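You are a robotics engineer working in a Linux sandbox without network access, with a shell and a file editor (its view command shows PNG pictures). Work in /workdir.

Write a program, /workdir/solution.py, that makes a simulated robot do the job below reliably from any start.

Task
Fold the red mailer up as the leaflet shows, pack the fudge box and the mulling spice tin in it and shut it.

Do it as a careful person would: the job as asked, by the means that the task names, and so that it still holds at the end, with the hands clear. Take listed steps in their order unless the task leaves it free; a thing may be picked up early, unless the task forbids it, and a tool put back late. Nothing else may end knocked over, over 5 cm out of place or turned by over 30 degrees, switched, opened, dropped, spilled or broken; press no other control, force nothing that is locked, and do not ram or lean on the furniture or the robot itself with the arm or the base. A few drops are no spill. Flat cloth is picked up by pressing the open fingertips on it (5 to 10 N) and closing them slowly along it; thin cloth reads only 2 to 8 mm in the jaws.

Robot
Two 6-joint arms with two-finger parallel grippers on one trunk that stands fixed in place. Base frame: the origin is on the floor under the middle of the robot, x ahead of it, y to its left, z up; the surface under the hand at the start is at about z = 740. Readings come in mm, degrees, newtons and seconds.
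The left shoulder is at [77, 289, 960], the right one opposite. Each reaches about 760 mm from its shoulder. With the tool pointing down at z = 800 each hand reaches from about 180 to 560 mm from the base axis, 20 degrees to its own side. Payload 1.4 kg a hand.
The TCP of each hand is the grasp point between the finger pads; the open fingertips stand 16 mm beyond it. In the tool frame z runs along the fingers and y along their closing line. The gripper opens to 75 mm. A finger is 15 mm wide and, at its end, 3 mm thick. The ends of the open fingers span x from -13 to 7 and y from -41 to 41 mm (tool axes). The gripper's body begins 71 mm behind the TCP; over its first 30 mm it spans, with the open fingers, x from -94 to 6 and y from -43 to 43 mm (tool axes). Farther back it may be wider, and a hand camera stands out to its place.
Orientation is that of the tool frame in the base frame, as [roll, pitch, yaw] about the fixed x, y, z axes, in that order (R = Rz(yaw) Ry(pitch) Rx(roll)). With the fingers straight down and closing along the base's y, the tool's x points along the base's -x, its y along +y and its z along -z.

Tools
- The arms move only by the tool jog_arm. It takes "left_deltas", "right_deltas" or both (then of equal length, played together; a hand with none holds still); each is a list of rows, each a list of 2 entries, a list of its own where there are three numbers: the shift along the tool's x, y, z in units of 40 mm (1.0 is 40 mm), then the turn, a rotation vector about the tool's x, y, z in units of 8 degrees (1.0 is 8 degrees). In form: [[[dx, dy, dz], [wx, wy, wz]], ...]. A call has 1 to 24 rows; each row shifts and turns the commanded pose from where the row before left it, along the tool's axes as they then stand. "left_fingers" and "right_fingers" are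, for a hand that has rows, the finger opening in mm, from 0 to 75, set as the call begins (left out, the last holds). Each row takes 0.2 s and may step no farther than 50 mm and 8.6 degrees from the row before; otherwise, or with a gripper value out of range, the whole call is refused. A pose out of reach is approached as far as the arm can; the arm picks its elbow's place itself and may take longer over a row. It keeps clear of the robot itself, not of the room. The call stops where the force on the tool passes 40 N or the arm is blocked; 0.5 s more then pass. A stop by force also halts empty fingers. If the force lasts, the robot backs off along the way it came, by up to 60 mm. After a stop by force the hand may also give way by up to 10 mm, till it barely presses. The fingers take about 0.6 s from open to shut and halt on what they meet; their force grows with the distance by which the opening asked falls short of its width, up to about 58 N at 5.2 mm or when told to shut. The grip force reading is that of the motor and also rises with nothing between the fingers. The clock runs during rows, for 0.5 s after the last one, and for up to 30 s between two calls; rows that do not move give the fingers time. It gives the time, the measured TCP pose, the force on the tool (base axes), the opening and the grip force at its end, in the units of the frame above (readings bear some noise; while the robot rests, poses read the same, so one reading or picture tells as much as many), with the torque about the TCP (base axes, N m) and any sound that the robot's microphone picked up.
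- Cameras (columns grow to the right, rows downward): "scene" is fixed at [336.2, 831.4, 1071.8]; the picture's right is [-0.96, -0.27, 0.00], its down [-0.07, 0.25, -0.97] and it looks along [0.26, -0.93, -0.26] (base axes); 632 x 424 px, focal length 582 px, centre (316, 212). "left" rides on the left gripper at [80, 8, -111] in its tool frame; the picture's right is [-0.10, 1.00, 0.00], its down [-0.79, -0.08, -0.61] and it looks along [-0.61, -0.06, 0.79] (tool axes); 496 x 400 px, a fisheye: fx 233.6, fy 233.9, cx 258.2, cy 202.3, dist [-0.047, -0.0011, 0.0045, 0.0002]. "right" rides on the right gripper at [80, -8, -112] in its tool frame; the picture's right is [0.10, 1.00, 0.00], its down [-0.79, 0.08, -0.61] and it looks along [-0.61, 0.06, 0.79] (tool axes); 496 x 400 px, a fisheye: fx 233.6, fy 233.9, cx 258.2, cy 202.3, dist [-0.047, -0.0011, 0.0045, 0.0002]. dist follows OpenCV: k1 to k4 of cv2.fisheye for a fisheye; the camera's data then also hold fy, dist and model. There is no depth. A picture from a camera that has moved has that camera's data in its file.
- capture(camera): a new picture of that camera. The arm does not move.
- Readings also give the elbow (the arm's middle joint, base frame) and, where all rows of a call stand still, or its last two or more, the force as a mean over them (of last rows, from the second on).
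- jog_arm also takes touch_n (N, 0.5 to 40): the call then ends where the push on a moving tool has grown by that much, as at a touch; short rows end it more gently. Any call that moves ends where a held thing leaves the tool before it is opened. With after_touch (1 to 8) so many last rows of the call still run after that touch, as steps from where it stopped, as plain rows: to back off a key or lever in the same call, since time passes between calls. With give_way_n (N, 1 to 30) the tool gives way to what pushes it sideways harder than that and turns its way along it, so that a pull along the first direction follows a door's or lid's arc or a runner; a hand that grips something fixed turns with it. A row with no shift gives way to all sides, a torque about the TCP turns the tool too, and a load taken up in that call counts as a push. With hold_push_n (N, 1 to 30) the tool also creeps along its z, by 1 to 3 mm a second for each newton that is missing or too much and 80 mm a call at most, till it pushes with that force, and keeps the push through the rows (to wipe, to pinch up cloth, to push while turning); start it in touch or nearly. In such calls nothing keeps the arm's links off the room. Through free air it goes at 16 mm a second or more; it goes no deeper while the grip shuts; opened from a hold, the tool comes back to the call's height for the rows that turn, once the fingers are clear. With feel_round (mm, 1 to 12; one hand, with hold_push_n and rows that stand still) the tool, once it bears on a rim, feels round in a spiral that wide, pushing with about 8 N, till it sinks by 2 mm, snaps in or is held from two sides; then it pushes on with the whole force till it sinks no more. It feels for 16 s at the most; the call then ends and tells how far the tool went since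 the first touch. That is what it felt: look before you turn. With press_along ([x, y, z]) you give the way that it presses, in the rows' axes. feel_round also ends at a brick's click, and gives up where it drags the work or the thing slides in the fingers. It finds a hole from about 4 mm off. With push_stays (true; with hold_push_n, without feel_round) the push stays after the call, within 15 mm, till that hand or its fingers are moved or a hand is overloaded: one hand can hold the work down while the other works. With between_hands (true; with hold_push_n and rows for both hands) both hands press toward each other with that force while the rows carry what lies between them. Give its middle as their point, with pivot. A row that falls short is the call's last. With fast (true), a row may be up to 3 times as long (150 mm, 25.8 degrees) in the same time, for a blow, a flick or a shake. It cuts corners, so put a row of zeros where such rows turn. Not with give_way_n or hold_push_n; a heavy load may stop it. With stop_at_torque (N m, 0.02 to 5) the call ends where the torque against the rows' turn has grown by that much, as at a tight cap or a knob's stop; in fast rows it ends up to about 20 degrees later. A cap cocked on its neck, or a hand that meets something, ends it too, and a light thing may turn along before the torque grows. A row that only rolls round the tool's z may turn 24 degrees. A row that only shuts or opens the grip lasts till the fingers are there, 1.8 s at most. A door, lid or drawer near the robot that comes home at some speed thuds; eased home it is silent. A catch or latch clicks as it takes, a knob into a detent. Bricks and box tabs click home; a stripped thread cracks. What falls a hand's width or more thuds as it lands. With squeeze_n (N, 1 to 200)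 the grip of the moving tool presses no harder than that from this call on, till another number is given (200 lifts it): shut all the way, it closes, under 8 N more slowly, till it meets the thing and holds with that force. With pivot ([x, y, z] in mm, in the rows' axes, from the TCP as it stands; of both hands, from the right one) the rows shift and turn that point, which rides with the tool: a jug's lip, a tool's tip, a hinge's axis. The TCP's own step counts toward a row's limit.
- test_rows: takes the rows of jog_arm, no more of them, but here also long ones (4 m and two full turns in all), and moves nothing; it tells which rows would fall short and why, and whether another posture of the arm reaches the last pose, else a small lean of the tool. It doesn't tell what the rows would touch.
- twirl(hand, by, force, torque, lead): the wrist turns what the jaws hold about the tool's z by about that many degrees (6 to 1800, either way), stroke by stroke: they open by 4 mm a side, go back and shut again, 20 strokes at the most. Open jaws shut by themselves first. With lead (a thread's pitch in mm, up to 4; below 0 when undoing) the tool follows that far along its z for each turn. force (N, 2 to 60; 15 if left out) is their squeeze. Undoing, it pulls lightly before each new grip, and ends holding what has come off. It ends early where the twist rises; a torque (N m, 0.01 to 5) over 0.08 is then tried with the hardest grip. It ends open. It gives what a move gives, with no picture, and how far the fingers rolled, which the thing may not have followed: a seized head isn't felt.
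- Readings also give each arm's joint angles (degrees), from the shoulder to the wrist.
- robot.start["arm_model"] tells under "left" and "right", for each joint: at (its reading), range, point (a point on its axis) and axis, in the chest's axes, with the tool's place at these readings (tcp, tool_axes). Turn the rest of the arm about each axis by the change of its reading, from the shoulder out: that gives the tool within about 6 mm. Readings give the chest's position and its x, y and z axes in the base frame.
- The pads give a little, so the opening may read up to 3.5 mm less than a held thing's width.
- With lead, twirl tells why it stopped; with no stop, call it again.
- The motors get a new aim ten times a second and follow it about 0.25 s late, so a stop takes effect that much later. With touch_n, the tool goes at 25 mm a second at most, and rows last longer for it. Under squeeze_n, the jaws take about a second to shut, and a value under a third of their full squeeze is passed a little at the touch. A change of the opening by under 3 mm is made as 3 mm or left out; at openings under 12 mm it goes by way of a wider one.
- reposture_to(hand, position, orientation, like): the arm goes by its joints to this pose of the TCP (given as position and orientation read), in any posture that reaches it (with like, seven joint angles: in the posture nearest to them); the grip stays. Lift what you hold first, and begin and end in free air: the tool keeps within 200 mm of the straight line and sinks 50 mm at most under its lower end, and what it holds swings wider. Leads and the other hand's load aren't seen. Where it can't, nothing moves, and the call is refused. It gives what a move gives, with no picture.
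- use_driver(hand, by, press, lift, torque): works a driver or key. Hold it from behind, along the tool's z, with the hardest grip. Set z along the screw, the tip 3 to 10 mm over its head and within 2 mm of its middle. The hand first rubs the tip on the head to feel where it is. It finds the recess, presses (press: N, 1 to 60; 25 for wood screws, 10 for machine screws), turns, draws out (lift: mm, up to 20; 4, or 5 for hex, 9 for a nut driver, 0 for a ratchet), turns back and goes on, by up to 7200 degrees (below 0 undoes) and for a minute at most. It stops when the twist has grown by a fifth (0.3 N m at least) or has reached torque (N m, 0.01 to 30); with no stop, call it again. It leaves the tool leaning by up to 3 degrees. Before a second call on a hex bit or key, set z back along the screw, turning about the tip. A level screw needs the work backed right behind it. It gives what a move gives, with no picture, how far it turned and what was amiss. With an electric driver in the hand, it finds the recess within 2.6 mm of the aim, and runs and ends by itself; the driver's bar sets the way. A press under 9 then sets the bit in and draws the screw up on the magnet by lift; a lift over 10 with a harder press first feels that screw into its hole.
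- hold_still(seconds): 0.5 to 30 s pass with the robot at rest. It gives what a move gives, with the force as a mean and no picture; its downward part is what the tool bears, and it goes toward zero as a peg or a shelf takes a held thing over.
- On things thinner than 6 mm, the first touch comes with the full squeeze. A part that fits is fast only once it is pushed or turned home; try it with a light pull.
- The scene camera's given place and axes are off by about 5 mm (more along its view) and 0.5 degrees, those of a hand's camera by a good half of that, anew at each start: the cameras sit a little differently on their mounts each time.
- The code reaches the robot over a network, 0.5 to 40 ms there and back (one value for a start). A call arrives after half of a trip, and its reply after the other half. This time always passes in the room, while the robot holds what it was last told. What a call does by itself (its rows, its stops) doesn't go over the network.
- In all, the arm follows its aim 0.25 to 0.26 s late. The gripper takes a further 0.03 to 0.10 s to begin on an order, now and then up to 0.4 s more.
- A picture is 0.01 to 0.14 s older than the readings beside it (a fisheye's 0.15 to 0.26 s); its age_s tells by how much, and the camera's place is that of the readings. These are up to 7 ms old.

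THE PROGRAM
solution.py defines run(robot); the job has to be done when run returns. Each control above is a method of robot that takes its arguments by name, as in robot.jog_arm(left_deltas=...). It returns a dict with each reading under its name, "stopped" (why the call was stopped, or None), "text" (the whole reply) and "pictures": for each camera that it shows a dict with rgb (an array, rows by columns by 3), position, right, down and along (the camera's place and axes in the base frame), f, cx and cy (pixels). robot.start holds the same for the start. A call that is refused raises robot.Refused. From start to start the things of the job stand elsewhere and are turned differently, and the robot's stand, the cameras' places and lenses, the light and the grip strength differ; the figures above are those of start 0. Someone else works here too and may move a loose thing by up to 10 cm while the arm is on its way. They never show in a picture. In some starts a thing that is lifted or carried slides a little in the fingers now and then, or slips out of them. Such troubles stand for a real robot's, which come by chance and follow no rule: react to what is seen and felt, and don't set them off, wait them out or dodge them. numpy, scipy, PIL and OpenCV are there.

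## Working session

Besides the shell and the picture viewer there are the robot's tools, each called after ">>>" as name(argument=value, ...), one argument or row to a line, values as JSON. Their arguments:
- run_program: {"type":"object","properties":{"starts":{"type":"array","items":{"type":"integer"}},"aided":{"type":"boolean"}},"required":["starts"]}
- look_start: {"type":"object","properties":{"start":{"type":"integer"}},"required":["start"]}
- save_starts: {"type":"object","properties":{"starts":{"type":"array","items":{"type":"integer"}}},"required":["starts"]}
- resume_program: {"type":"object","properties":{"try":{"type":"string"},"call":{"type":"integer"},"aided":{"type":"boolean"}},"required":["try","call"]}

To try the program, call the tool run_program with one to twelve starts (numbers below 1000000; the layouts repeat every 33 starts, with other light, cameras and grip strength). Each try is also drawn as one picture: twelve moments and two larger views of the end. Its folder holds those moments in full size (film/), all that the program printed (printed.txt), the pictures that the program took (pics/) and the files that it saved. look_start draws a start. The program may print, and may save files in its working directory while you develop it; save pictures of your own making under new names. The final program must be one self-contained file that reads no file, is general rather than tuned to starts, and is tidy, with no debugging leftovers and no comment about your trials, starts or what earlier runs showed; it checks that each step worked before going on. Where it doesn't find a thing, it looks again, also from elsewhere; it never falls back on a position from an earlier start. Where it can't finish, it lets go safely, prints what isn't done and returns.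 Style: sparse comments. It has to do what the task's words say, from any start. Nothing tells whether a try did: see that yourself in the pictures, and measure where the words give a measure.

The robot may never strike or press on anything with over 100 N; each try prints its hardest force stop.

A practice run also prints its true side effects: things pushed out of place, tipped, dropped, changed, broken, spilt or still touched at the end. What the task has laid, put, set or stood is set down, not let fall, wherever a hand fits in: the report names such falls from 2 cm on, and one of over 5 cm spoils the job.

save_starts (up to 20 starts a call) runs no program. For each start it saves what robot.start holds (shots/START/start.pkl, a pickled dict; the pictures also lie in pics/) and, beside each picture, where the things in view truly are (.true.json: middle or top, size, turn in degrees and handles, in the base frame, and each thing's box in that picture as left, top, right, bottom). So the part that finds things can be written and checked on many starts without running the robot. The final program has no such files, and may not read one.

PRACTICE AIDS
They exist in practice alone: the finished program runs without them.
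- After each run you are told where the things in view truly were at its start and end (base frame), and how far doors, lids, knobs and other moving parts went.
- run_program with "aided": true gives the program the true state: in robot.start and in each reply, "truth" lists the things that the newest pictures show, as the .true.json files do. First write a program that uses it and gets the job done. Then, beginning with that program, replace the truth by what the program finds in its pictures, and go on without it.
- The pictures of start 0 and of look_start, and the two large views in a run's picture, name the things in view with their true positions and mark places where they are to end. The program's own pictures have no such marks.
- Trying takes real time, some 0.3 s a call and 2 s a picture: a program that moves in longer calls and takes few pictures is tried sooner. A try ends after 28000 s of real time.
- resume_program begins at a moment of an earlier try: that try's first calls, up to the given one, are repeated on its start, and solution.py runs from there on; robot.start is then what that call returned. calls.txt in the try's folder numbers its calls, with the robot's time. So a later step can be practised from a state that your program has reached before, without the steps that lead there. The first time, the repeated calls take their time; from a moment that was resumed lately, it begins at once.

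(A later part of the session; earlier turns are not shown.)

```bash
cd /workdir; cat src/b_shapes.py src/c_mailer.py src/f_skills.py
```

```text
# ---------------------------------------------------------------- the robot's bulk

def hull(points):
    h = ConvexHull(points)
    return np.asarray(points, float)[h.vertices], np.unique(h.equations.round(6), axis=0)


def block(lo, hi):
    return [[x, y, z] for x in (lo[0], hi[0]) for y in (lo[1], hi[1]) for z in (lo[2], hi[2])]


def prism(x, z0, z1, r):
    return [[x + r * np.cos(a), r * np.sin(a), z] for a in np.arange(8) * np.pi / 4 for z in (z0, z1)]


FINGER = np.array([[x, y, z] for x, z, t in ((6, 16, 3), (-6, 16, 3), (-20, 0, 5), (-45, -28, 8), (6, -45, 23), (6, -60, 23),
                                             (-45, -60, 23)) for y in (0, t)], float)
FINGER_HULLS = {s: hull(FINGER * [1, s, 1]) for s in (-1, 1)}
BODY_HULLS = [hull(p) for p in (
    block((-94, -43, -90), (6, 43, -60)), block((-97, -43, -60), (-45, 43, -48)), prism(-44, -90, -195, 31),
    block((-15, -14, -126), (75, 14, -112)), block((72, -22, -135), (104, 22, -103)))]


def hand_hulls(opening):
    parts = []
    for s, (corners, planes) in FINGER_HULLS.items():
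        shift = np.array([0, s * opening / 2, 0])
        parts.append((corners + shift, np.c_[planes[:, :3], planes[:, 3] - planes[:, :3] @ shift]))
    return parts + BODY_HULLS


def arm_balls(h, q, opening):
    """Centres and radii of balls that cover the arm, from the shoulder out."""
    points, axes, P = links(h, q)
    out = SIDE[h] * axes[4]
    along = lambda a, b, n, r: np.c_[np.linspace(a, b, n), np.full(n, r)]
    w = opening / 2
    hand = np.array([[-44, 0, -166, 33], [-44, 0, -135, 31], [-44, 0, -105, 31], [10, 0, -119, 12], [35, 0, -119, 12],
                     [60, 0, -119, 12], [88, 0, -119, 22]]
                    + [[x, y, -75, 30] for x in (-18, -70) for y in (-22, 22)]
                    + [[x, s * (w + y), z, r] for s in (-1, 1)
                       for x, y, z, r in ((-10, 8, -42, 20), (-40, 5, -45, 18), (-8, 3, -14, 15), (0, 2, 8, 8))], float)
    hand[:, :3] = apply(P, hand[:, :3])
    return np.r_[along(points[1], points[2], 6, 42), along(points[2], points[3], 7, 36),
                 along(points[3] + 45 * out, points[4] + 78 * out, 3, 35), hand]


def ball_gap(a, b):
    return (norm(a[:, None, :3] - b[None, :, :3], axis=2) - a[:, None, 3] - b[None, :, 3]).min()


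def stand_gap(h, balls):
    """Room to the robot's platform, its pole and the arm's own upper part."""
    b = balls[9:]
    d = np.maximum(np.abs(b[:, :3] - [30, 0, 812]) - [138, 405, 48], 0)
    own = np.r_[balls[:9], [[60, 300 * SIDE[h], z, 45] for z in (880, 920, 960)]]
    return min((norm(d, axis=1) - b[:, 3]).min(), (np.hypot(b[:, 0] + 32, b[:, 1]) - b[:, 3] - 35).min(),
               ball_gap(own, balls[16:]))


def hull_gaps(P, opening, points):
    """Distance of each point from the fingers and from the hand's body."""
    X = apply(inv(P), points)
    d = np.array([(X @ planes[:, :3].T + planes[:, 3]).max(1) for _, planes in hand_hulls(opening)])
    return d[:2].min(0), d[2:].min(0)


# ---------------------------------------------------------------- the mailer
# Its frame: x to the right, y toward the lid, z up from the table. Outlines are those of the flat blank.

OUT = {'left': -1, 'right': 1}


def both_sides(half):
    return half + [(-x, y) for x, y in half[::-1]]


PANELS = {  # parent, a point on the crease, the way out from it, outline
    'base': (None, (0, 0), (0, 0), both_sides([(93.3, -56.5), (93.3, 56.5)])),
    'front wall': ('base', (0, -56.5), (0, -1), both_sides([(0, -109), (8, -112), (11, -120), (90, -120), (90, -56.5)])),
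    'back wall': ('base', (0, 56.5), (0, 1), both_sides([(90, 56.5), (90, 119.4)])),
    'lid': ('back wall', (0, 119.4), (0, 1), both_sides([(82, 119.4), (82, 229)])),
    'tuck flap': ('lid', (0, 229), (0, 1), both_sides([(77, 229), (77, 266), (72, 279), (59, 284)]))}
EAR = [(90, 61), (141, 61), (141, 103.5), (116, 116.5), (90, 116.5)]
for _side, _s in OUT.items():
    for _name, _parent, _x, _outline in (
            ('front ear', 'front wall', 90, [(x, -y) for x, y in EAR[::-1]]),
            ('back ear', 'back wall', 90, EAR),
            ('outer wall', 'base', 93.3, [(93.3, -58), (156.3, -58), (156.3, 58), (93.3, 58)]),
            ('wall top', _side + ' outer wall', 156.3, [(156.3, -53), (163.1, -52.5), (163.1, 52.5), (156.3, 53)]),
            ('inner wall', _side + ' wall top', 163.1, [(163.1, -52.5), (223.5, -51), (223.5, 51), (163.1, 52.5)]),
            ('lid wing', 'lid', 82, [(82, 122), (100, 127), (120, 146), (134, 170), (134, 203), (82, 221)])):
        PANELS[_side + ' ' + _name] = (_parent, (_s * _x, 0), (_s, 0), [(_s * x, y) for x, y in _outline[::_s]])


def dots(outline, spacing=7):
    corners = np.array(outline, float)
    rim = [np.linspace(a, b, int(norm(b - a) / 4) + 2)[:-1] for a, b in zip(corners, np.roll(corners, -1, 0))]
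    lo, hi = corners.min(0), corners.max(0)
    inside = [(x, y) for x in np.arange(lo[0], hi[0], spacing) for y in np.arange(lo[1], hi[1], spacing)
              if cv2.pointPolygonTest(corners.astype(np.float32), (x, y), True) > 2]
    flat = np.vstack(rim + [np.reshape(inside, (-1, 2))])
    return np.c_[flat, np.full(len(flat), 1.5)]


DOTS = {name: dots(panel[3]) for name, panel in PANELS.items()}


def frames(angles):
    """Where each panel of the flat blank is when the creases stand at these angles."""
    F = {'base': np.eye(4)}
    for name, (parent, at, out, _) in PANELS.items():
        if parent:
            R = turn(np.array([out[1], -out[0], 0.]) * angles.get(name, 0))
            at = np.array([*at, 1.5])
            F[name] = F[parent] @ pose(at - R @ at, R)
    return F


def card_dots(angles, without=()):
    return np.vstack([apply(M, DOTS[name]) for name, M in frames(angles).items() if name not in without])


# ---------------------------------------------------------------- folding

UP = np.array([0, 0, 1.])


REST = {h: pose([290, 370 * SIDE[h], 930], DOWN) for h in HANDS}


def raised(P, dz):
    return pose([0, 0, dz]) @ P


def crease_moment(length, angle, rest=0):
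    """N mm with which a crease of this length resists."""
    return length / 30 * np.clip(angle - rest, 0, 12 + .4 * max(angle - 12, 0))


def touching(R, opening, tip, panel, M, spot, back_off=True):
    """Hand pose with the fingertip on the panel's outer face at the spot, or its side on the panel's edge."""
    normal = M[:3, 2]
    P = put(apply(M, [*spot, 0]), R, tip)
    card = apply(M, DOTS[panel])
    for d in np.arange(0, 30, .5):
        if hull_gaps(pose(-d * normal) @ P, opening, card)[0].min() > 1:
            break
    return pose(-d * normal) @ P


class Folder:
    def __init__(self, hands, B):
        self.hands, self.B, self.angles = hands, B, {}
        self.things = np.zeros((0, 3))

    def obstacles(self):
        return np.r_[apply(self.B, card_dots(self.angles)), self.things]

    def room(self, h, P, opening, points, other=True):
        """Least room, in mm or degrees, that the arm has in this pose."""
        arm, mate = self.hands.arm[h], self.hands.arm[OTHER[h]]
        q, margin = inverse(h, P)
        balls = arm_balls(h, q, opening)
        gaps = [3 * margin, stand_gap(h, balls) + 8, min(apply(P, c)[:, 2].min() for c, _ in hand_hulls(opening)) - TABLE]
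        if other:
            gaps.append(ball_gap(balls, arm_balls(mate.h, mate.q, mate.width)) + 4)
        near = points[norm(points - apply(P, [0, 0, -90]), axis=1) < 190]
        if len(near):
            gaps.append(np.min(hull_gaps(P, opening, near)))
        few = points[::6]
        return min(min(gaps), ball_gap(balls[6:16], np.c_[few, np.zeros(len(few))]))

    def travel(self, h, goal, opening=None, want=18):
        """Takes the hand through free air to a pose in the base frame."""
        arm, points = self.hands.arm[h], self.obstacles()
        start, wide = arm.goal, max(arm.width, opening or 0)
        want = min(want, min(self.room(h, P, wide, points) for P in (start, goal)) - 2)

        def through(*poses):
            qs = [inverse(h, P)[0] for P in poses]
            way = []
            for a, b, P, Q in zip(qs, qs[1:], poses, poses[1:]):
                n = int(max(norm(gap(P, Q)[:3]) / 35, np.abs(b - a).max() / 7)) + 1
                for t in np.arange(1, n + 1) / n:
                    J = forward(h, a + (b - a) * t)
                    J[:3, 3] += apply(P, TIP) * (1 - t) + apply(Q, TIP) * t - apply(J, TIP)
                    way.append(J if t < 1 else Q)
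            return way

        lift = lambda P, z: raised(P, max(0, TABLE + z - P[2, 3]))
        back = lambda P: P @ pose([0, 0, -70])
        rest = REST[h]
        routes = [(), *((lift(start, z), lift(goal, z)) for z in (110, 190)), (back(start), back(goal)),
                  *((lift(back(start), z), lift(back(goal), z)) for z in (150, 290)),
                  (lift(start, 150), rest, lift(goal, 150)), (back(start), rest, back(goal)),
                  (lift(start, 290), raised(rest, 80), lift(goal, 290))]
        best = (-np.inf, None)
        for route in routes:
            way, least = through(start, *route, goal), np.inf
            for P in way:
                least = min(least, self.room(h, P, wide, points))
                if least <= best[0]:
                    break
            best = max(best, (least, way), key=lambda b: b[0])
            if least >= want:
                break
        if best[0] < want - 2: say('travel', h, 'room', round(best[0]), 'want', round(want))
        if best[0] < min(want, 0) - 8:
            raise Trouble('no clear way for the %s hand' % h)
        fingers = {} if opening is None else {h: opening}
        return self.hands.move(**{h: best[1]}, fingers=fingers, step=45, spin=8.3, squeeze_n=200)

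    def reach(self, h, P, opening=None):
        return self.travel(h, self.B @ P, opening)

    def rest(self, h):
        return self.travel(h, REST[h])

    def go(self, h, poses, force=None, point=TIP, opening=None, **options):
        """Moves one hand; poses and forces are in the mailer's frame."""
        poses = [self.B @ P for P in (poses if isinstance(poses, list) else [poses])]
        if force is not None:
            options['force'] = {h: (np.asarray(force, float) @ self.B[:3, :3].T, point)}
        if opening is not None:
            options['fingers'] = {h: opening}
        return self.hands.move(**{h: poses}, **options)

    def at(self, h):
        return inv(self.B) @ self.hands.arm[h].now()

    def hold(self, h, spot, R, opening=60, newtons=16):
        """Presses the base down with both fingertips."""
        P = put([*spot, 3 + 6 * abs(R[2, 0])], R)
        self.reach(h, raised(P, 20), opening)
        self.go(h, raised(P, 8), wait=0)
        self.go(h, raised(P, -1), step=5, wait=0)
        self.go(h, P, force=-newtons * UP)

    def unhold(self, h, clear=70):
        P = inv(self.B) @ self.hands.arm[h].goal
        self.go(h, [raised(P, 4), raised(P, clear)], wait=0)

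    def pinch_up(self, h, spot, out, camera, roll, press=18, squeeze=14):
        """Stands one fingertip on the spot, pinches the flap's edge with the other and rolls it up."""
        arm, out = self.hands.arm[h], unit([*out, 0])
        x = np.cross(out, UP)
        x *= np.sign(x[:2] @ camera)
        R = np.column_stack([x, np.cross(-UP, x), -UP])
        standing = lambda: (0, -np.sign(R[:, 1] @ out) * arm.width / 2, 16)
        rolled = lambda p, a: put(p, turn(np.cross(out, UP) * a) @ R, standing())
        p = np.array([*spot, 3.])
        self.reach(h, pose(40 * UP) @ put(p + 37.5 * out, R), 75)
        self.go(h, rolled(p + 10 * UP, -2.8))
        self.hands.settle(h)
        self.go(h, rolled(p - 2 * UP, -2.8), step=5)
        self.go(h, rolled(p, -2.8), force=-press * UP, point=standing())
        self.hands.grip(h, 0, wait=8, squeeze_n=squeeze)
        show(self.hands,'pinched',self.B,[h],standing())
        p[:2] = apply(self.at(h), standing())[:2]
        self.go(h, [rolled(p, a) for a in np.linspace(3, roll, 7)], force=-press * UP, point=standing(), spin=8, wait=0)
        show(self.hands,'rolled',self.B,[h],standing())

    def let_go(self, h, by=20):
        self.go(h, raised(self.at(h), by), opening=75, step=8, wait=0)

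    def upright(self, h, p, tilt=0):
        """Pose in the base frame with the fingertip at p, leaning toward the hand's own side."""
        home = np.degrees(np.arctan2(300 * SIDE[h] - p[1], 60 - p[0]))
        poses = [put(p, facing(home + a, -90 * SIDE[h], tilt)) for a in (0, -45, 45, -90, 90)]
        return max(poses, key=lambda P: min(30, self.room(h, P, 0, np.zeros((0, 3)), False) + 740 - P[2, 3] + 60))

    def slide(self, shift):
        """Drags the flat blank under a fingertip."""
        shift = np.array([*shift, 0.])
        spots = [apply(self.B, (x, y, 3)) for x, y in ((0, 0), (-70, -40), (70, -40), (-70, 40), (70, 40), (0, -90), (0, 170))]
        options = [(h, put(p, facing(np.degrees(np.arctan2(shift[1], shift[0])) + a))) for h in HANDS for p in spots
                   for a in (0, 180)]
        ease = lambda h, P: min(min(3 * inverse(h, Q)[1], stand_gap(h, arm_balls(h, inverse(h, Q)[0], 30)) * 2, 50)
                                for Q in (P, pose(shift) @ P)) - norm(apply(P, TIP) - self.B[:3, 3]) / 10
        h, P = max(options, key=lambda o: ease(*o))
        self.rest(OTHER[h])
        self.travel(h, raised(P, 20), 30)
        self.hands.move(**{h: [raised(P, 6), raised(P, -1)]}, step=7, wait=0)
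        self.hands.move(force={h: (-8 * UP, TIP)})
        self.hands.move(**{h: pose(shift) @ P}, force={h: (4.5 * unit(shift) - 8 * UP, TIP)}, step=20, wait=2)
        show(self.hands,'slid',self.B,[h])
        self.hands.move(**{h: self.hands.arm[h].now()}, force={h: (-6 * UP, TIP)})
        self.B = pose(-self.hands.arm[h].goal[:3, 3] * 0 + (apply(self.hands.arm[h].now(), TIP) - apply(P, TIP)) * [1, 1, 0]) @ self.B
        self.hands.move(**{h: [raised(self.hands.arm[h].now(), z) for z in (3, 40)]})
        return h

    def swivel(self, by):
        """Turns the flat blank about one hand's fingertip by pushing an edge with the other's."""
        centre = apply(self.B, (0, 45, 3))
        about = lambda a: pose(centre) @ pose(R=rot('z', a)) @ pose(-centre)
        edges = [((s * x, y, 0), (s * nx, ny)) for s in (-1, 1) for x, y, nx, ny in (
            (195, 60, 0, -1), (195, -60, 0, 1), (85, 250, -1, 0), (142, 186, -1, 0), (149, -85, -1, 0), (100, -124, 0, 1))]
        none, plans = np.zeros((0, 3)), []
        for h in HANDS:
            pivot = put(centre + 2 * UP, facing(180, 90 * SIDE[h], 35))
            balls = arm_balls(OTHER[h], inverse(OTHER[h], pivot)[0], 0)
            for (x, y, _), (nx, ny) in edges:
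                lever = (x * ny - (y - 45) * nx) * np.sign(by)
                way = []
                for a in np.linspace(0, by, int(abs(by) / 8) + 2) if lever > 90 else ():
                    P = put(apply(about(a) @ self.B, (x - 4 * nx, y - 4 * ny, 0)), facing(180 - 35 * SIDE[h]))
                    q, margin = inverse(h, P)
                    own = arm_balls(h, q, 0)
                    if min(2 * margin - 8, stand_gap(h, own), ball_gap(own, balls) - 15) < 0:
                        break
                    way.append((a, P, about(a)[:3, :3] @ self.B[:3, :3] @ [nx, ny, 0]))
                if len(way) > 1:
                    plans.append((abs(way[-1][0]) + lever / 100, h, pivot, way))
        if not plans:
            raise Trouble('the blank cannot be turned')
        _, h, pivot, way = max(plans, key=lambda plan: plan[0])
        say('swivel',h,way[-1][0],apply(inv(self.B)@way[0][1],TIP))
        o, P = OTHER[h], way[0][1]
        self.travel(h, raised(P, 40), 0)
        self.travel(o, raised(pivot, 20), 0)
        self.hands.move(**{h: [raised(P, 8), raised(P, -1)], o: [raised(pivot, 8), raised(pivot, -1)]}, step=7, wait=0)
        self.hands.move(force={h: (-2.5 * UP, TIP), o: (-7 * UP, TIP)})
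        push = lambda n: 3.5 * n - 2.5 * UP
        self.hands.move(**{h: [pose(8 * n) @ P for _, P, n in way]}, force={h: ([push(n) for _, _, n in way], TIP)}, step=20, wait=2)
        show(self.hands,'swivel',self.B)
        self.B = about(way[-1][0]) @ self.B
        self.hands.move(**{k: [raised(self.hands.arm[k].now(), z) for z in (3, 40)] for k in HANDS})
```

```bash
cd /workdir; cat dev/dv.py dev/flat.py dev/e6.py dev/mk.sh dev/log.sh dev/v.py
```

```text
# ================================================================ DEV
import os, pickle, glob, time, traceback
np.set_printoptions(precision=1, suppress=True, linewidth=220)
_lf = None
def say(*a):
    global _lf
    if _lf is None: _lf = open('log.txt', 'w')
    print(*a, file=_lf, flush=True)
class Spy:
    def __init__(s, robot):
        s.r = robot; s.start = robot.start; s.Refused = robot.Refused; s.n = 0; s.truth = {}; s.pics = []; s.note(robot.start); s.tag=None
    def note(s, r):
        for t in r.get('truth', []) or []: s.truth[t['name'].replace('red mailer ', '')] = dict(t, n=s.n)
    def __getattr__(s, k):
        def f(**kw):
            r = getattr(s.r, k)(**kw); s.n += 1; s.note(r)
            extra = [l[:200] for l in r['text'].split('\n') if l and not l.startswith(('time', 'left_', 'right_', 'chest', 'stops so far')) and 'joints allow' not in l]
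            if extra and k not in ('capture','test_rows'): say('   !', s.n, extra)
            return r
        return f
SHORT = {'front wall':'F','back wall':'B','left front ear':'lfe','right front ear':'rfe','left back ear':'lbe','right back ear':'rbe','left outer wall':'lo','right outer wall':'ro','left wall top':'lt','right wall top':'rt','left inner wall':'li','right inner wall':'ri','lid':'L','left lid wing':'lw','right lid wing':'rw','tuck flap':'T'}
def angles_text(spy):
    return ' '.join(f"{SHORT.get(n,n)}={t['now']:.0f}{'' if t['n']==spy.n else '?'}" for n, t in sorted(spy.truth.items()) if abs(t.get('now', 0)) > .6)
PIV={'front wall':(0,-56.5),'back wall':(0,56.5),'lid':(0,119.4),'tuck flap':(0,229)}
for _h,_s in OUT.items(): PIV.update({_h+' outer wall':(93.3*_s,0),_h+' wall top':(156.3*_s,0),_h+' inner wall':(163.1*_s,0),_h+' front ear':(90*_s,-88.8),_h+' back ear':(90*_s,88.8),_h+' lid wing':(82.2*_s,172.7)})
def true_angles(spy): return {n:t['now'] for n,t in spy.truth.items() if n in PANELS}
def true_box(spy):
    m = spy.truth['red mailer']; F=frames(true_angles(spy)); a=[[0,0]]; b=[m['centre'][:2]]
    for n,t in spy.truth.items():
        if n in PIV and t['n']==m['n']: a.append(apply(F[n],[*PIV[n],1.5])[:2]); b.append(t['pivot'][:2])
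    a=np.array(a); b=np.array(b)
    o=least_squares(lambda v:np.r_[(a@rot('z',v[2])[:2,:2].T+v[:2]-b).ravel(),v[2]-m['yaw']],[*m['centre'][:2],m['yaw']],loss='soft_l1')
    return planar(*o.x)
def show(H, tag, B, hs=HANDS, point=TIP):
    spy = H.robot; o = f'[{spy.n}] {tag:8s}'; I = inv(B)
    for h in hs:
        a = H.arm[h]; o += f" {h[0]}:{apply(I @ a.now(), point)} e{apply(I @ a.now(), point) - apply(I @ a.goal, point)} f{I[:3,:3]@a.push[0]} w{a.width:.1f} g{a.grip:.0f}"
    m = spy.truth.get('red mailer')
    say(o, '|', angles_text(spy), '|', *((gap(B,true_box(spy))[[0,1,5]], m['centre'][2]-741, m['tilt']) if m else ()))
def snap(H, cam, tag):
    p = H.picture(cam); cv2.imwrite(f'{tag}_{cam}.png', p['rgb'][:, :, ::-1]); return p
def checkpoint(H, name, **extra):
    spy = H.robot; H.robot = None; r = H.reply; H.reply = {k: v for k, v in r.items() if k != 'pictures'}
    pickle.dump(dict(H=H.__dict__ | dict(arm={h: a.__dict__ for h, a in H.arm.items()}), n=spy.n, truth=spy.truth, extra=extra), open(f'cp_{name}.pkl', 'wb')); H.robot = spy
    say('CHECKPOINT', name, os.path.basename(os.getcwd()), spy.n)
def restore(robot, run, name):
    d = pickle.load(open(f'/workdir/runs/{run}/cp_{name}.pkl', 'rb')); spy = Spy(robot); spy.n = d['n']; spy.truth = d['truth'] | spy.truth
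    H = Hands.__new__(Hands); H.__dict__.update(d['H']); H.robot = spy
    for h in HANDS:
        a = Arm.__new__(Arm); a.push=(np.zeros(3),TIP); a.__dict__.update(H.arm[h]); H.arm[h] = a
    return H, d['extra']


HALF=[(11,-120),(89,-120),(91,-116.5),(116,-116.5),(141,-103.5),(141,-61),(94,-61),(94,-58),(156,-58),(156,-53),(163,-52.5),(223.5,-51),(223.5,51),(163,52.5),(156,53),(156,58),(94,58),(94,61),(141,61),(141,103.5),(116,116.5),(91,116.5),(83,122),(100,127),(120,146),(134,170),(134,203),(83,221),(82,229),(77,229),(77,266),(72,279),(59,284)]
def outline(half,gap=5,skip=4):
    P=np.array(half+[(-x,y) for x,y in half[::-1]],float); pts=[]; nor=[]
    for a,b in zip(P[:-1],P[1:]):
        L=np.linalg.norm(b-a); d=(b-a)/L
        if L<2*skip+1 or (abs(abs(a[1])-57.5)<2 and abs(abs(b[1])-57.5)<2 and max(abs(a[0]),abs(b[0]))<140): continue
        for t in np.linspace(skip,L-skip,max(1,int((L-2*skip)/gap)+1)):
            q=a+d*t
            if abs(abs(q[1])-57.5)<2 and abs(q[0])<145: continue
            pts.append([*q,0]); nor.append([d[1],-d[0],0])
    return np.array(pts),np.array(nor)
def shades(p):
    if 'red' not in p:
        f=p['rgb'].astype(np.float32); p['red']=(f[...,0]-f[...,1])/(f[...,0]+f[...,1]+12); p['lum']=f[...,1]
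    return p['red'],p['lum']
def edges(p,C,pts,nor,reach):
    red,lum=shades(p); X=pts.copy()
    X[:,2]+=np.where(((C[:3,3]-pts)*nor).sum(1)>0,0,2.5)
    u=project(p,C,X); t=project(p,C,X+np.cross([0,0,1],nor))-u; t/=np.linalg.norm(t,axis=1,keepdims=True)+1e-9
    n=np.stack([t[:,1],-t[:,0]],1); n*=np.sign(((project(p,C,X+nor)-u)*n).sum(1))[:,None]
    s=np.arange(-reach-3,reach+3.01,.5); S=u[:,None]+n[:,None]*s[None,:,None]
    Rd=sample(red,S); G=sample(lum,S); k=6
    ok=(Rd[:,:-2*k]>.3)&(Rd[:,2*k:]<.18)&(G[:,2*k:]>1.8*G[:,:-2*k]+10)
    mid=(G[:,:-2*k]+G[:,2*k:])/2; a=G[:,k:-k]; b=G[:,k+1:1-k]
    ok&=(a<=mid)&(b>mid)
    off=s[k:-k][None]+.5*(mid-a)/np.maximum(b-a,1e-3)
    j=np.where(ok,np.abs(off),1e9).argmin(1); i=np.arange(len(j)); good=ok[i,j]
    return X[good],(u+n*off[i,j][:,None])[good],n[good],good
def fitcam(p,C,reaches=(24,16,10,6,3,3)):
    pts,nor=outline(HALF)
    for reach in reaches:
        X,u,n,g=edges(p,C,pts,nor,reach)
        f=lambda v:np.concatenate([((project(p,C@nudge(v),X)-u)*n).sum(1),v[:3]/20,v[3:]/5])
        o=least_squares(f,np.zeros(6),loss='soft_l1' if reach>6 else 'cauchy',f_scale=max(.5,reach/8)); C=C@nudge(o.x)
    cov=inv(o.jac.T@o.jac)*2+np.diag([.5]*3+[.12]*3)**2
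    return C,o.fun[:-6],np.linalg.cholesky(inv(cov)).T
def calibrate(arm,S,B):
    def f(v):
        c=CAL_MEAN+v*CAL_SPREAD
        return np.concatenate([W@gap(B@C,arm.camera(q,c,0)) for q,C,W in S]+[v])
    o=least_squares(f,(arm.cal-CAL_MEAN)/CAL_SPREAD,max_nfev=5); arm.cal=CAL_MEAN+o.x*CAL_SPREAD
    return o.fun[:-30].std()
HOME={h:pose([260,380*SIDE[h],950],DOWN) for h in HANDS}
def dev_calibrate(H,B):
    H.move(**HOME)
    for h in HANDS:
        s=SIDE[h]; arm=H.arm[h]; S=[]
        arm.sight_tips(H.picture(h))
        for p,az,tilt,roll in (((0,0,130),45,10,0),((-60,60,90),30,25,50),((-80,-40,60),90,40,0),((-40,-40,60),90,10,-90),((20,20,60),20,20,-40),((0,60,80),70,35,60),((0,-30,60),100,15,40)):
            P=B@put([p[0]*s,p[1],p[2]],lean(90-s*az,tilt,s*roll))
            if arm.solve(P)[1]<3: say('skip',h,p); continue
            H.move(**{h:P},wait=2); pic=H.picture(h); arm.sight_tips(pic)
            C0=inv(B)@arm.camera(); C,res,W=fitcam(pic,C0)
            if res.std()<.8 and len(res)>60: S.append((arm.q.copy(),C,W))
            e=apply(C@inv(arm.mount),TIP)-apply(C0@inv(arm.mount),TIP)
            say(h,len(res),res.std().round(2),'pred err',e,'fit',calibrate(arm,S,B).round(2),'track',apply(arm.now(),TIP)-apply(arm.goal,TIP)); arm.goal=arm.now()
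        say(arm.cal,np.array(arm.tips).T,arm.drag)
        H.move(**{h:HOME[h]})
def loc(H,h,B,tag='x'):
    """box pose as this hand sees it"""
    arm=H.arm[h]; pic=snap(H,h,tag); C,res,W=fitcam(pic,inv(B)@arm.camera(),(10,6,3,3)); B2=arm.camera()@inv(C)
    say('loc',h,len(res),res.std().round(2),'tip',apply(inv(B2)@arm.now(),TIP),'was',apply(inv(B)@arm.now(),TIP),turn_of((inv(B)@B2)[:3,:3])); return B2
def drag(H,h,B,B2,roll=0,spot=(0,0)):
    R=lean(0,0,roll); P=put([*spot,3],R)
    H.move(**{h:[B@raised(P,80),B@raised(P,8)]},fingers={h:75}); H.move(**{h:B@raised(P,-1)},step=5); H.move(**{h:B@P},force={h:([0,0,-12],TIP)})
    d=unit(B2[:3,3]-B[:3,3]); way=[planar(*(B[:2,3]+(B2-B)[:2,3]*t),yaw_of(B)+t*wrap(yaw_of(B2)-yaw_of(B)))@P for t in np.linspace(0,1,9)[1:]]
    H.move(**{h:way},force={h:(3.*d+[0,0,-12],TIP)},step=20); show(H,'dragged',B2,[h])
    H.move(**{h:[raised(H.arm[h].now(),4),B2@raised(P,120)]})
def dev_park(H,h,name,to):
    t=H.robot.truth[name]; c=np.array(t['centre'],float); c[2]=743
    P=max((put(c,lean(t['yaw']+a,0)) for a in (0,180)),key=lambda P:inverse(h,P)[1]); Q=put([*to,743],lean(0,0))
    H.move(**{h:[raised(P,90),P]},fingers={h:75}); H.grip(h,0,wait=8,squeeze_n=10); say('grip',H.arm[h].width,H.arm[h].grip)
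    H.move(**{h:[raised(P,50),raised(Q,50),Q]}); H.grip(h,75); H.move(**{h:raised(Q,150)}); say(H.robot.truth[name])
def run(robot):
    H,x=restore(robot,'025_start2','parked'); spy=H.robot; W=Folder(H,true_box(spy))
    for _ in range(5):
        d=np.array([385,-40])-apply(W.B,(0,45,0))[:2]; a=wrap(0-yaw_of(W.B)); say('state',d,a)
        if norm(d)>15: W.slide(d)
        elif abs(a)>4: W.swivel(a)
        else: break
        say('pred err',gap(W.B,true_box(spy))); W.B=true_box(spy)
    W.rest('right')
    checkpoint(H,'left',B=W.B)
    h='left'
    for k,end in enumerate((35,45,50)):
        W.pinch_up(h,(0-45,-49),(0,-1),(-1,0),end); W.let_go(h); W.go(h,raised(W.at(h),20)); W.B=true_box(spy); W.angles=true_angles(spy); show(H,'away',W.B,[h])
        if spy.truth['front wall']['now']>19: break
    W.rest(h); h='right'
    for k,end in enumerate((35,45,50)):
        W.pinch_up(h,(-104,45),(0,1),(-1,0),end,press=20,squeeze=12); snap(H,'scene',f'b{k}'); W.let_go(h); W.go(h,raised(W.at(h),20)); W.B=true_box(spy); W.angles=true_angles(spy); show(H,'away',W.B,[h])
        if spy.truth['back wall']['now']>19: break
    checkpoint(H,'lips',B=W.B)
#!/bin/bash
cd /workdir; cat src/*.py dev/dv.py "$@" > solution.py
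#!/bin/bash
cd /workdir; d=$(ls -d runs/${1:-}* | tail -1); echo $d; cat $d/log.txt; tail -15 $d/printed.txt
import sys,glob,os
sys.path.insert(0,'/workdir/dev')
from mont import mont
from PIL import Image
# usage: v.py run tag1 tag2 ... [crop=l,t,r,b] [cols=n] [w=px]
a=sys.argv[1:]; o=dict(x.split('=') for x in a if '=' in x); a=[x for x in a if '=' not in x]
runs=sorted(glob.glob('/workdir/runs/*'))
d=runs[-1] if a[0]=='-' else [r for r in runs if os.path.basename(r).startswith(a[0])][-1]
fs=[]
for t in a[1:]: fs+=sorted(glob.glob(f'{d}/{t}_*.png') or glob.glob(f'{d}/{t}.png') or glob.glob(f'{d}/{t}'),key=os.path.getmtime)
ims=[]
for f in fs:
    im=Image.open(f).convert('RGB')
    if 'crop' in o and im.size[0]>600: im=im.crop(tuple(map(int,o['crop'].split(','))))
    if 'hcrop' in o and im.size[0]==496: im=im.crop(tuple(map(int,o['hcrop'].split(','))))
    ims.append(im.point(lambda v:int(255*(v/255)**.75)))
w=int(o.get('w',520)); cols=min(int(o.get('cols',3)),len(ims))
mont(ims,'/workdir/dev/a.png',cols,(w,int(w*ims[0].size[1]/ims[0].size[0])),[os.path.basename(f)[:-4] for f in fs])
```

```bash
cd /workdir; cat dev/pl.py; ls runs; ls runs/028_start2; ls shots/2 shots/2/pics; ls dev/*.png
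```

```text
import glob
for f in sorted(glob.glob('/workdir/src/[a-c]_*.py')): exec(open(f).read())
np.set_printoptions(precision=1, suppress=True, linewidth=220)
def canon(x,y=0,yaw=0): return planar(x,y,-90+yaw)
def rooms(h,P,opening,B,angles,other=None,skip=(),cloud=None):
    """P in box frame -> dict of margins"""
    W=B@P; q,m=inverse(h,W); b=arm_balls(h,q,opening)
    X=card_dots(angles) if cloud is None else cloud
    f,body=hull_gaps(P,opening,X)
    Xt=apply(inv(P),X); neartip=(Xt[:,2]>16-22)&(np.abs(Xt[:,0]+5)<30)&(np.abs(Xt[:,1])<opening/2+20)&(Xt[:,2]<40)
    fin=hull_gaps(P,opening,card_dots(angles,skip))[0].min() if skip else (f[~neartip].min())
    low=min(apply(P,c)[:,2].min() for c,_ in BODY_HULLS)
    bb=np.c_[apply(inv(B),b[:16,:3]),b[:16,3]]
    arm=(norm(bb[:,None,:3]-X[None,::5],axis=2)-bb[:,3:]).min()
    r=dict(joint=m,stand=stand_gap(h,b),body=body.min()-1.5,finger=fin-1.5,table=low,arm=arm)
    if other is not None: r['other']=ball_gap(b,other)
    return r
def worst(rs):
    return {k:round(float(min(r[k] for r in rs)),1) for k in rs[0]}
def balls_at(h,P,B,opening): return arm_balls(h,inverse(h,B@P)[0],opening)
def draw(items,angles,fn='/workdir/dev/a.png',views=((0,0),(90,0),(0,90)),scale=1.1,size=520):
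    ims=[]
    for az,el in views:
        V=rot('x',-90+el)@rot('z',-az); im=np.full((size,size,3),255,np.uint8)
        pr=lambda X:(lambda Y:np.c_[size/2+Y[:,0]*scale,size*.72-Y[:,1]*scale-(el>45)*size*.2])(np.asarray(X,float)@V.T).astype(np.int32)
        for n,M in frames(angles).items():
            o=np.array(PANELS[n][3],float); cv2.polylines(im,[pr(apply(M,np.c_[o,np.full(len(o),1.5)]))],True,(0,0,200),1,cv2.LINE_AA)
        for (P,op),col in zip(items,((200,0,0),(0,130,0),(0,0,0),(150,0,150))):
            for c,_ in hand_hulls(op): cv2.polylines(im,[cv2.convexHull(pr(apply(P,c)))],True,col,1,cv2.LINE_AA)
        ims.append(im)
    im=np.hstack(ims)
    if fn: cv2.imwrite(fn,im)
    return im
exec(open('/workdir/src/f_skills.py').read())
def score(w,wt=dict(joint=1.2,stand=1,body=1.2,table=1.2,other=1,finger=2.5,arm=1)):
    v=np.array([w[k]*wt[k] for k in w]); return float(-4*np.log(np.exp(-np.clip(v,-100,200)/4).sum()))
def optimise(f,x0,sig,lo=None,hi=None,n=24,it=18,seed=0):
    rng=np.random.default_rng(seed); m=np.array(x0,float); s=np.array(sig,float); best=(f(m)[0],m.copy())
    for _ in range(it):
        X=m+s*rng.standard_normal((n,len(m)))
        if lo is not None: X=np.clip(X,lo,hi)
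        v=np.array([f(x)[0] for x in X]); o=np.argsort(-v)[:n//4]
        if v[o[0]]>best[0]: best=(v[o[0]],X[o[0]].copy())
        s=.7*s+.3*np.sqrt(((X[o]-m)**2).mean(0)); m=X[o].mean(0)
    return best[1],f(best[1])
def face(M,spot,psi,s,flip=1):
    """grasp on a back-wall-like panel (radial +y), hand leaning psi toward s*x"""
    u=np.array([s*np.sin(np.radians(psi)),np.cos(np.radians(psi)),0]); z=-u; x=flip*np.array([-s*u[1],s*u[0],0])
    return M@put([*spot,1.5],np.column_stack([x,np.cross(z,x),z]))
003_start2
004_start13
005_start3
006_start13
007_start13
008_start2
008_start8
009_start13
010_start13
011_start13
012_start13
013_start13
014_start13
015_start13
016_start13
017_start13
018_start13
019_start13
020_start13
021_start13
022_start13
023_start2
024_start2
025_start2
026_start2
027_start2
028_start2
b0_scene.png
b1_scene.png
b2_scene.png
calls.txt
cp_left.pkl
cp_lips.pkl
film
film.png
log.txt
pics
printed.txt
solution.py
shots/2:
pics
start.pkl

shots/2/pics:
000_left.json
000_left.png
000_left.true.json
000_right.json
000_right.png
000_right.true.json
000_scene.json
000_scene.png
000_scene.true.json
dev/a.png
```

View /workdir/start0/pics/000_scene.png

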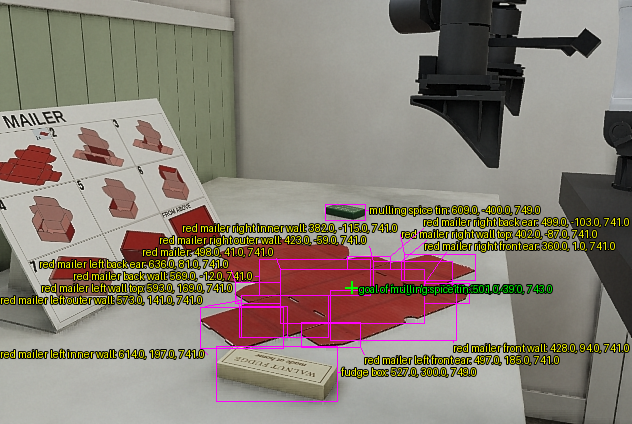

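View /workdir/runs/028_start2/film.png

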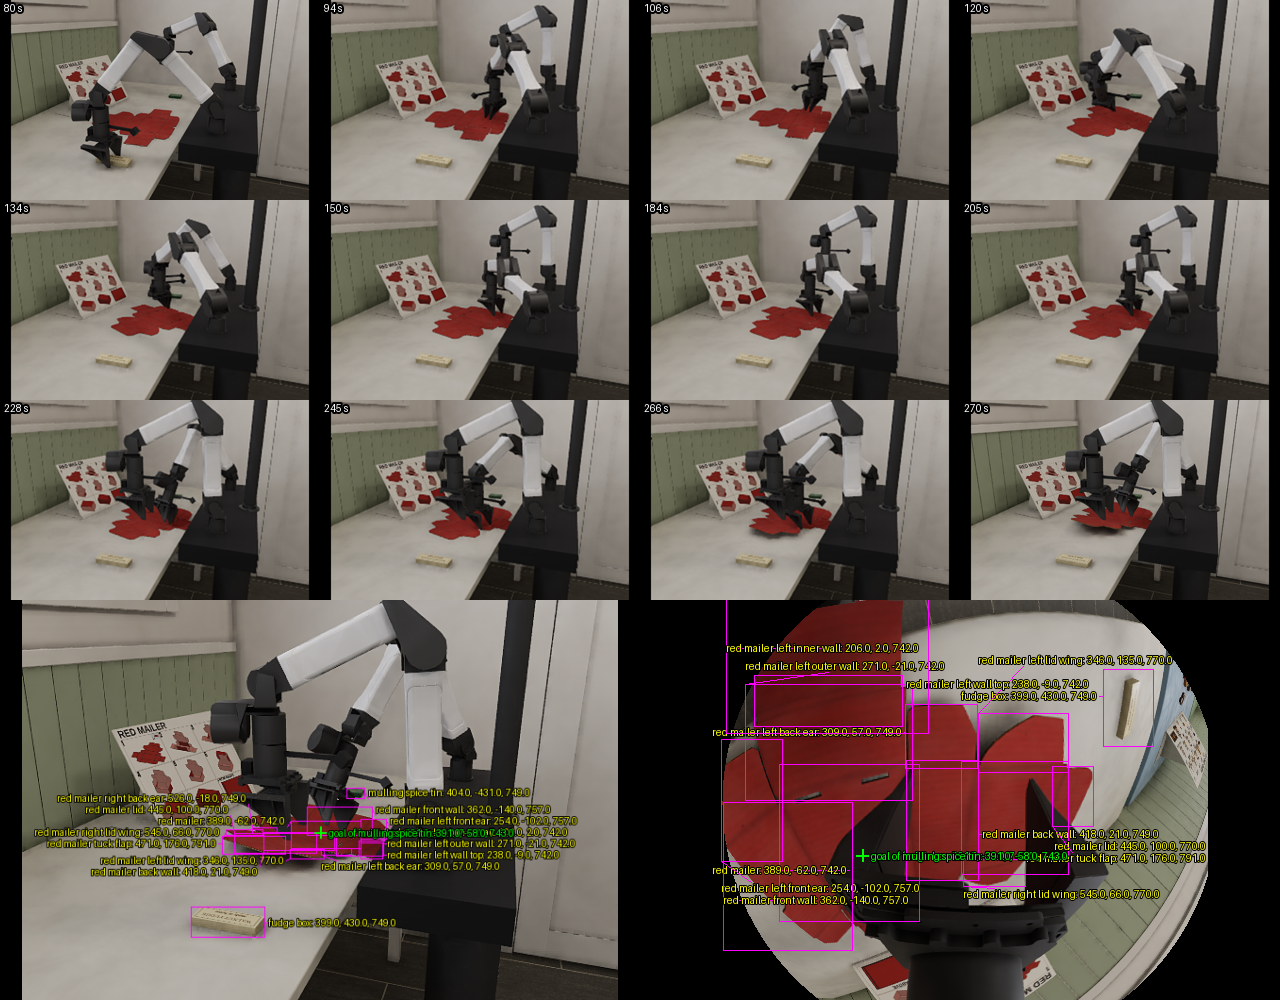

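```bash
cd /workdir; cat runs/028_start2/log.txt | cut -c1-230; python3 -c "
import json
d=json.load(open('shots/2/pics/000_scene.true.json'))
for t in (d if isinstance(d,list) else d.get('things',d))[:20]: print(t)
" | cut -c1-420
```

```text
state [-53.4 -96.3] 87.32263154875784
[49] slid     l:[ 93.4 -58.5   3. ] e[-0.3 -0.6  0. ] f[ 3.8 -2.4 -8. ] w30.5 g0 |  | [ 65.3 -40.4   2.2] 0.0 0
pred err [-28.1  18.3   0.    0.    0.    2.2]
state [-16.  -30.9] 85.12096748973858
[56] slid     l:[ 29.3 -18.7   3. ] e[-0.1 -0.1 -0. ] f[ 3.8 -2.4 -8. ] w30.5 g0 |  | [ 22.3 -13.1   0.6] 0.0 0
pred err [-6.5  5.2  0.   0.   0.   0.6]
state [-4.8 -8. ] 84.50298063475157
swivel right 61.45671318891023 [195. -64.   0.]
   ! 59 ['right hand out of reach, approached as far as the arm can: row 6 (row 6: the arm would meet the other arm; short by 10.0 mm and 2.0 degrees)']
[64] swivel   l:[-5.  57.3  4. ] e[-5.  12.3  0. ] f[ 0.  0. -7.] w0.0 g40 r:[183.4 161.8   2. ] e[ 1.5 -6.2  2. ] f[-3.1  1.7 -2.5] w0.0 g43 |  | [24.7 37.3 55.2] 0.0 0
pred err [ 5.9 19.2  0.   0.   0.  -5.1]
state [-21.3 -21.7] 28.13480848549375
[70] slid     l:[-13.3 -37.2   3.3] e[-4.7 -8.   0.3] f[-1.3 -4.3 -8. ] w30.0 g0 |  | [ -8.4 -21.3  -1.1] 0.0 0
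pred err [ 5.1 15.6  0.   0.   0.  -1.1]
state [-4.7 -6.4] 29.23149802683338
swivel right 29.23149802683338 [ 100. -128.    0.]
[77] swivel   l:[ 1.7 54.2  3.9] e[ 1.7  9.2 -0.1] f[ 0.  0. -7.] w0.0 g44 r:[130.7 -87.    2.8] e[-37.2 -36.8   2.8] f[-1.7  3.1 -2.5] w0.0 g43 |  | [ 9.  14.8 10. ] 0.0 0
pred err [ -5.2  14.5   0.    0.    0.  -17.8]
CHECKPOINT left 028_start2 79
[88] pinched  l:[-55.8 -92.1   2.6] e[-10.8  -5.9   1.5] f[  0.   0. -18.] w0.0 g44 |  | [0.5 1.  0.1] 1.0 0
[89] rolled   l:[-57.8 -90.3   5.9] e[-2.   1.8  2.9] f[  0.   0. -18.] w0.0 g44 |  | [0.5 1.  0.1] 1.0 0
[91] away     l:[ -61.2 -104.9   49.6] e[-0.7 -0.5  2.6] f[0. 0. 0.] w74.8 g0 |  | [0. 0. 0.] 1.0 0
[100] pinched  l:[-47.6 -50.8   3.3] e[-2.6  0.5  0.4] f[  0.   0. -18.] w70.2 g13 |  | [ 0.3 -1.2  0.1] 0.0 0
[101] rolled   l:[-48.  -53.8   6.9] e[-0.4  2.9 -2. ] f[  0.   0. -18.] w53.5 g0 | F=16 | [ 0.2 -0.4  0. ] 1.0 0
[103] away     l:[-52.1 -73.7  63.8] e[-0.6 -0.9  0.6] f[0. 0. 0.] w74.5 g0 | F=16 | [0. 0. 0.] 1.0 0
[112] pinched  l:[-46.3 -53.6   3.4] e[-1.3 -0.4  0.6] f[  0.   0. -18.] w66.2 g9 | F=16 | [ 0.  -1.7  0.2] 0.0 0
[113] rolled   l:[-45.8 -57.8   7.2] e[ 0.6 -0.9  0.2] f[  0.   0. -18.] w55.9 g12 | F=68 | [0.3 0.3 0.1] 0.0 0
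[115] away     l:[-41.  -78.9  73.1] e[ 1.9 -0.8  1. ] f[0. 0. 0.] w74.8 g0 | F=31 | [0. 0. 0.] 1.0 0
[121] pinched  r:[-103.6   47.6    4.1] e[0.4 1.  1.1] f[  0.   0. -20.] w71.0 g10 | F=31 | [-0.1  1.  -0.2] 1.0 0
   ! 122 ["right hand out of reach, approached as far as the arm can: row 7 (row 7: the arm would meet the robot's body; short by 8.0 mm and 3.0 degrees)"]
[123] rolled   r:[-101.7   50.8    5.3] e[0. 0. 0.] f[0. 0. 0.] w38.9 g0 | B=1 F=31 L=-1 | [-0.2  2.1 -0.6] 1.0 0
[126] away     r:[-101.8   74.2   57.9] e[0.3 2.5 0.4] f[0. 0. 0.] w74.8 g0 | B=1 F=31 L=-1 | [0. 0. 0.] 1.0 0
[132] pinched  r:[-102.9   48.3    3.9] e[1.1 1.1 1. ] f[  0.   0. -20.] w70.5 g9 | F=31 L=-1 | [ 0.3  1.6 -0.1] 1.0 0
   ! 133 ["right hand out of reach, approached as far as the arm can: row 6 (row 6: the arm would meet the robot's body; short by 9.0 mm and 3.0 degrees)"]
[134] rolled   r:[-101.6   55.1    5.5] e[0. 0. 0.] f[0. 0. 0.] w39.7 g0 | B=8 F=31 L=-1 | [ 0.9 -0.9 -0.2] 1.0 0
[137] away     r:[-104.    77.8   58.8] e[-0.4  1.2  0.4] f[0. 0. 0.] w74.8 g0 | B=9 F=31 L=-1 | [0. 0. 0.] 1.0 0
[146] pinched  r:[-104.    47.7    3.8] e[0.  0.8 0.9] f[  0.   0. -20.] w70.7 g8 | B=7 F=30 L=-1 | [ 0.2  1.1 -0.1] 1.0 0
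   ! 147 ["right hand out of reach, approached as far as the arm can: row 5 (row 5: the arm would meet the robot's body; short by 5.0 mm and 2.0 degrees)"]
[148] rolled   r:[-102.7   53.8    5.7] e[0. 0. 0.] f[0. 0. 0.] w51.3 g0 | B=14 F=30 lbe=1 | [ 1.  -3.8 -0.4] 13.0 12
[151] away     r:[-105.7   83.2   61.8] e[-0.9  0.2  2.1] f[0. 0. 0.] w75.1 g0 | B=14 F=30 lbe=1 | [0. 0. 0.] 1.0 0
CHECKPOINT lips 028_start2 151
{'name': 'red mailer', 'centre': [394.0, 55.0, 741.0], 'size': [186.0, 113.0, 3.0], 'yaw': -88.0, 'tilt': 0, 'foot_top_z': [740.0, 743.0], 'box': [260, 248, 331, 283]}
{'name': 'fudge box', 'centre': [485.0, 322.0, 749.0], 'size': [125.0, 42.0, 18.0], 'yaw': 28.0, 'tilt': 0, 'foot_top_z': [740.0, 758.0], 'box': [169, 295, 238, 317]}
{'name': 'red mailer inside', 'top': [398.0, 55.0, 743.0], 'size': [142.0, 86.0], 'yaw': -88.0}
{'name': 'mulling spice tin', 'centre': [320.0, -296.0, 749.0], 'size': [80.0, 48.0, 18.0], 'yaw': -126.0, 'tilt': 0, 'foot_top_z': [740.0, 758.0], 'box': [349, 213, 381, 227]}
{'name': 'red mailer right front ear', 'centre': [312.0, -63.0, 741.0], 'handles': [[317.0, -83.0, 741.0]], 'moves': 'turns', 'axis': [-1.0, -0.04, 0.0], 'pivot': [309.0, -39.0, 741.0], 'now': -0.0, 'shut_open': [90.0, 0.0], 'box': [333, 246, 358, 256]}
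{'name': 'red mailer right inner wall', 'centre': [402.0, -139.0, 741.0], 'handles': [[403.0, -162.0, 741.0]], 'moves': 'turns', 'axis': [-1.0, -0.04, 0.0], 'pivot': [401.0, -108.0, 741.0], 'now': 0.0, 'shut_open': [90.0, 0.0], 'box': [296, 231, 342, 243]}
{'name': 'red mailer right wall top', 'centre': [401.0, -105.0, 741.0], 'moves': 'turns', 'axis': [-1.0, -0.04, 0.0], 'pivot': [401.0, -101.0, 741.0], 'now': 0.0, 'shut_open': [90.0, 0.0], 'box': [297, 239, 337, 244]}
{'name': 'red mailer right outer wall', 'centre': [399.0, -70.0, 741.0], 'moves': 'turns', 'axis': [-1.0, -0.04, 0.0], 'pivot': [398.0, -38.0, 741.0], 'now': -0.0, 'shut_open': [90.0, 0.0], 'box': [287, 239, 338, 253]}
{'name': 'red mailer front wall', 'centre': [306.0, 51.0, 741.0], 'moves': 'turns', 'axis': [-0.04, 1.0, 0.0], 'pivot': [338.0, 53.0, 741.0], 'now': 0.0, 'shut_open': [90.0, 0.0], 'box': [310, 253, 357, 287]}
{'name': 'red mailer right back ear', 'centre': [485.0, -56.0, 741.0], 'handles': [[482.0, -76.0, 741.0]], 'moves': 'turns', 'axis': [-1.0, -0.04, 0.0], 'pivot': [486.0, -31.0, 741.0], 'now': 0.0, 'shut_open': [90.0, 0.0], 'box': [263, 239, 291, 248]}
{'name': 'red mailer back wall', 'centre': [482.0, 59.0, 741.0], 'moves': 'turns', 'axis': [0.04, -1.0, 0.0], 'pivot': [451.0, 57.0, 741.0], 'now': -0.0, 'shut_open': [90.0, 0.0], 'box': [232, 246, 286, 277]}
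{'name': 'red mailer right lid wing', 'centre': [573.0, -43.0, 741.0], 'handles': [[585.0, -65.0, 741.0]], 'moves': 'turns', 'axis': [-1.0, -0.04, 0.0], 'pivot': [570.0, -20.0, 741.0], 'now': 0.0, 'shut_open': [90.0, 0.0], 'box': [224, 236, 261, 246]}
{'name': 'red mailer left front ear', 'centre': [303.0, 166.0, 741.0], 'handles': [[306.0, 186.0, 741.0]], 'moves': 'turns', 'axis': [1.0, 0.04, 0.0], 'pivot': [302.0, 141.0, 741.0], 'now': -0.0, 'shut_open': [90.0, 0.0], 'box': [305, 283, 338, 297]}
{'name': 'red mailer left outer wall', 'centre': [389.0, 180.0, 741.0], 'moves': 'turns', 'axis': [1.0, 0.04, 0.0], 'pivot': [390.0, 148.0, 741.0], 'now': -0.0, 'shut_open': [90.0, 0.0], 'box': [247, 277, 310, 297]}
{'name': 'red mailer lid', 'centre': [568.0, 62.0, 741.0], 'moves': 'turns', 'axis': [0.04, -1.0, 0.0], 'pivot': [513.0, 60.0, 741.0], 'now': -0.0, 'shut_open': [90.0, 0.0], 'box': [189, 242, 260, 272]}
{'name': 'red mailer left inner wall', 'centre': [386.0, 249.0, 741.0], 'handles': [[385.0, 272.0, 741.0]], 'moves': 'turns', 'axis': [1.0, 0.04, 0.0], 'pivot': [387.0, 218.0, 741.0], 'now': 0.0, 'shut_open': [90.0, 0.0], 'box': [237, 290, 298, 311]}
```

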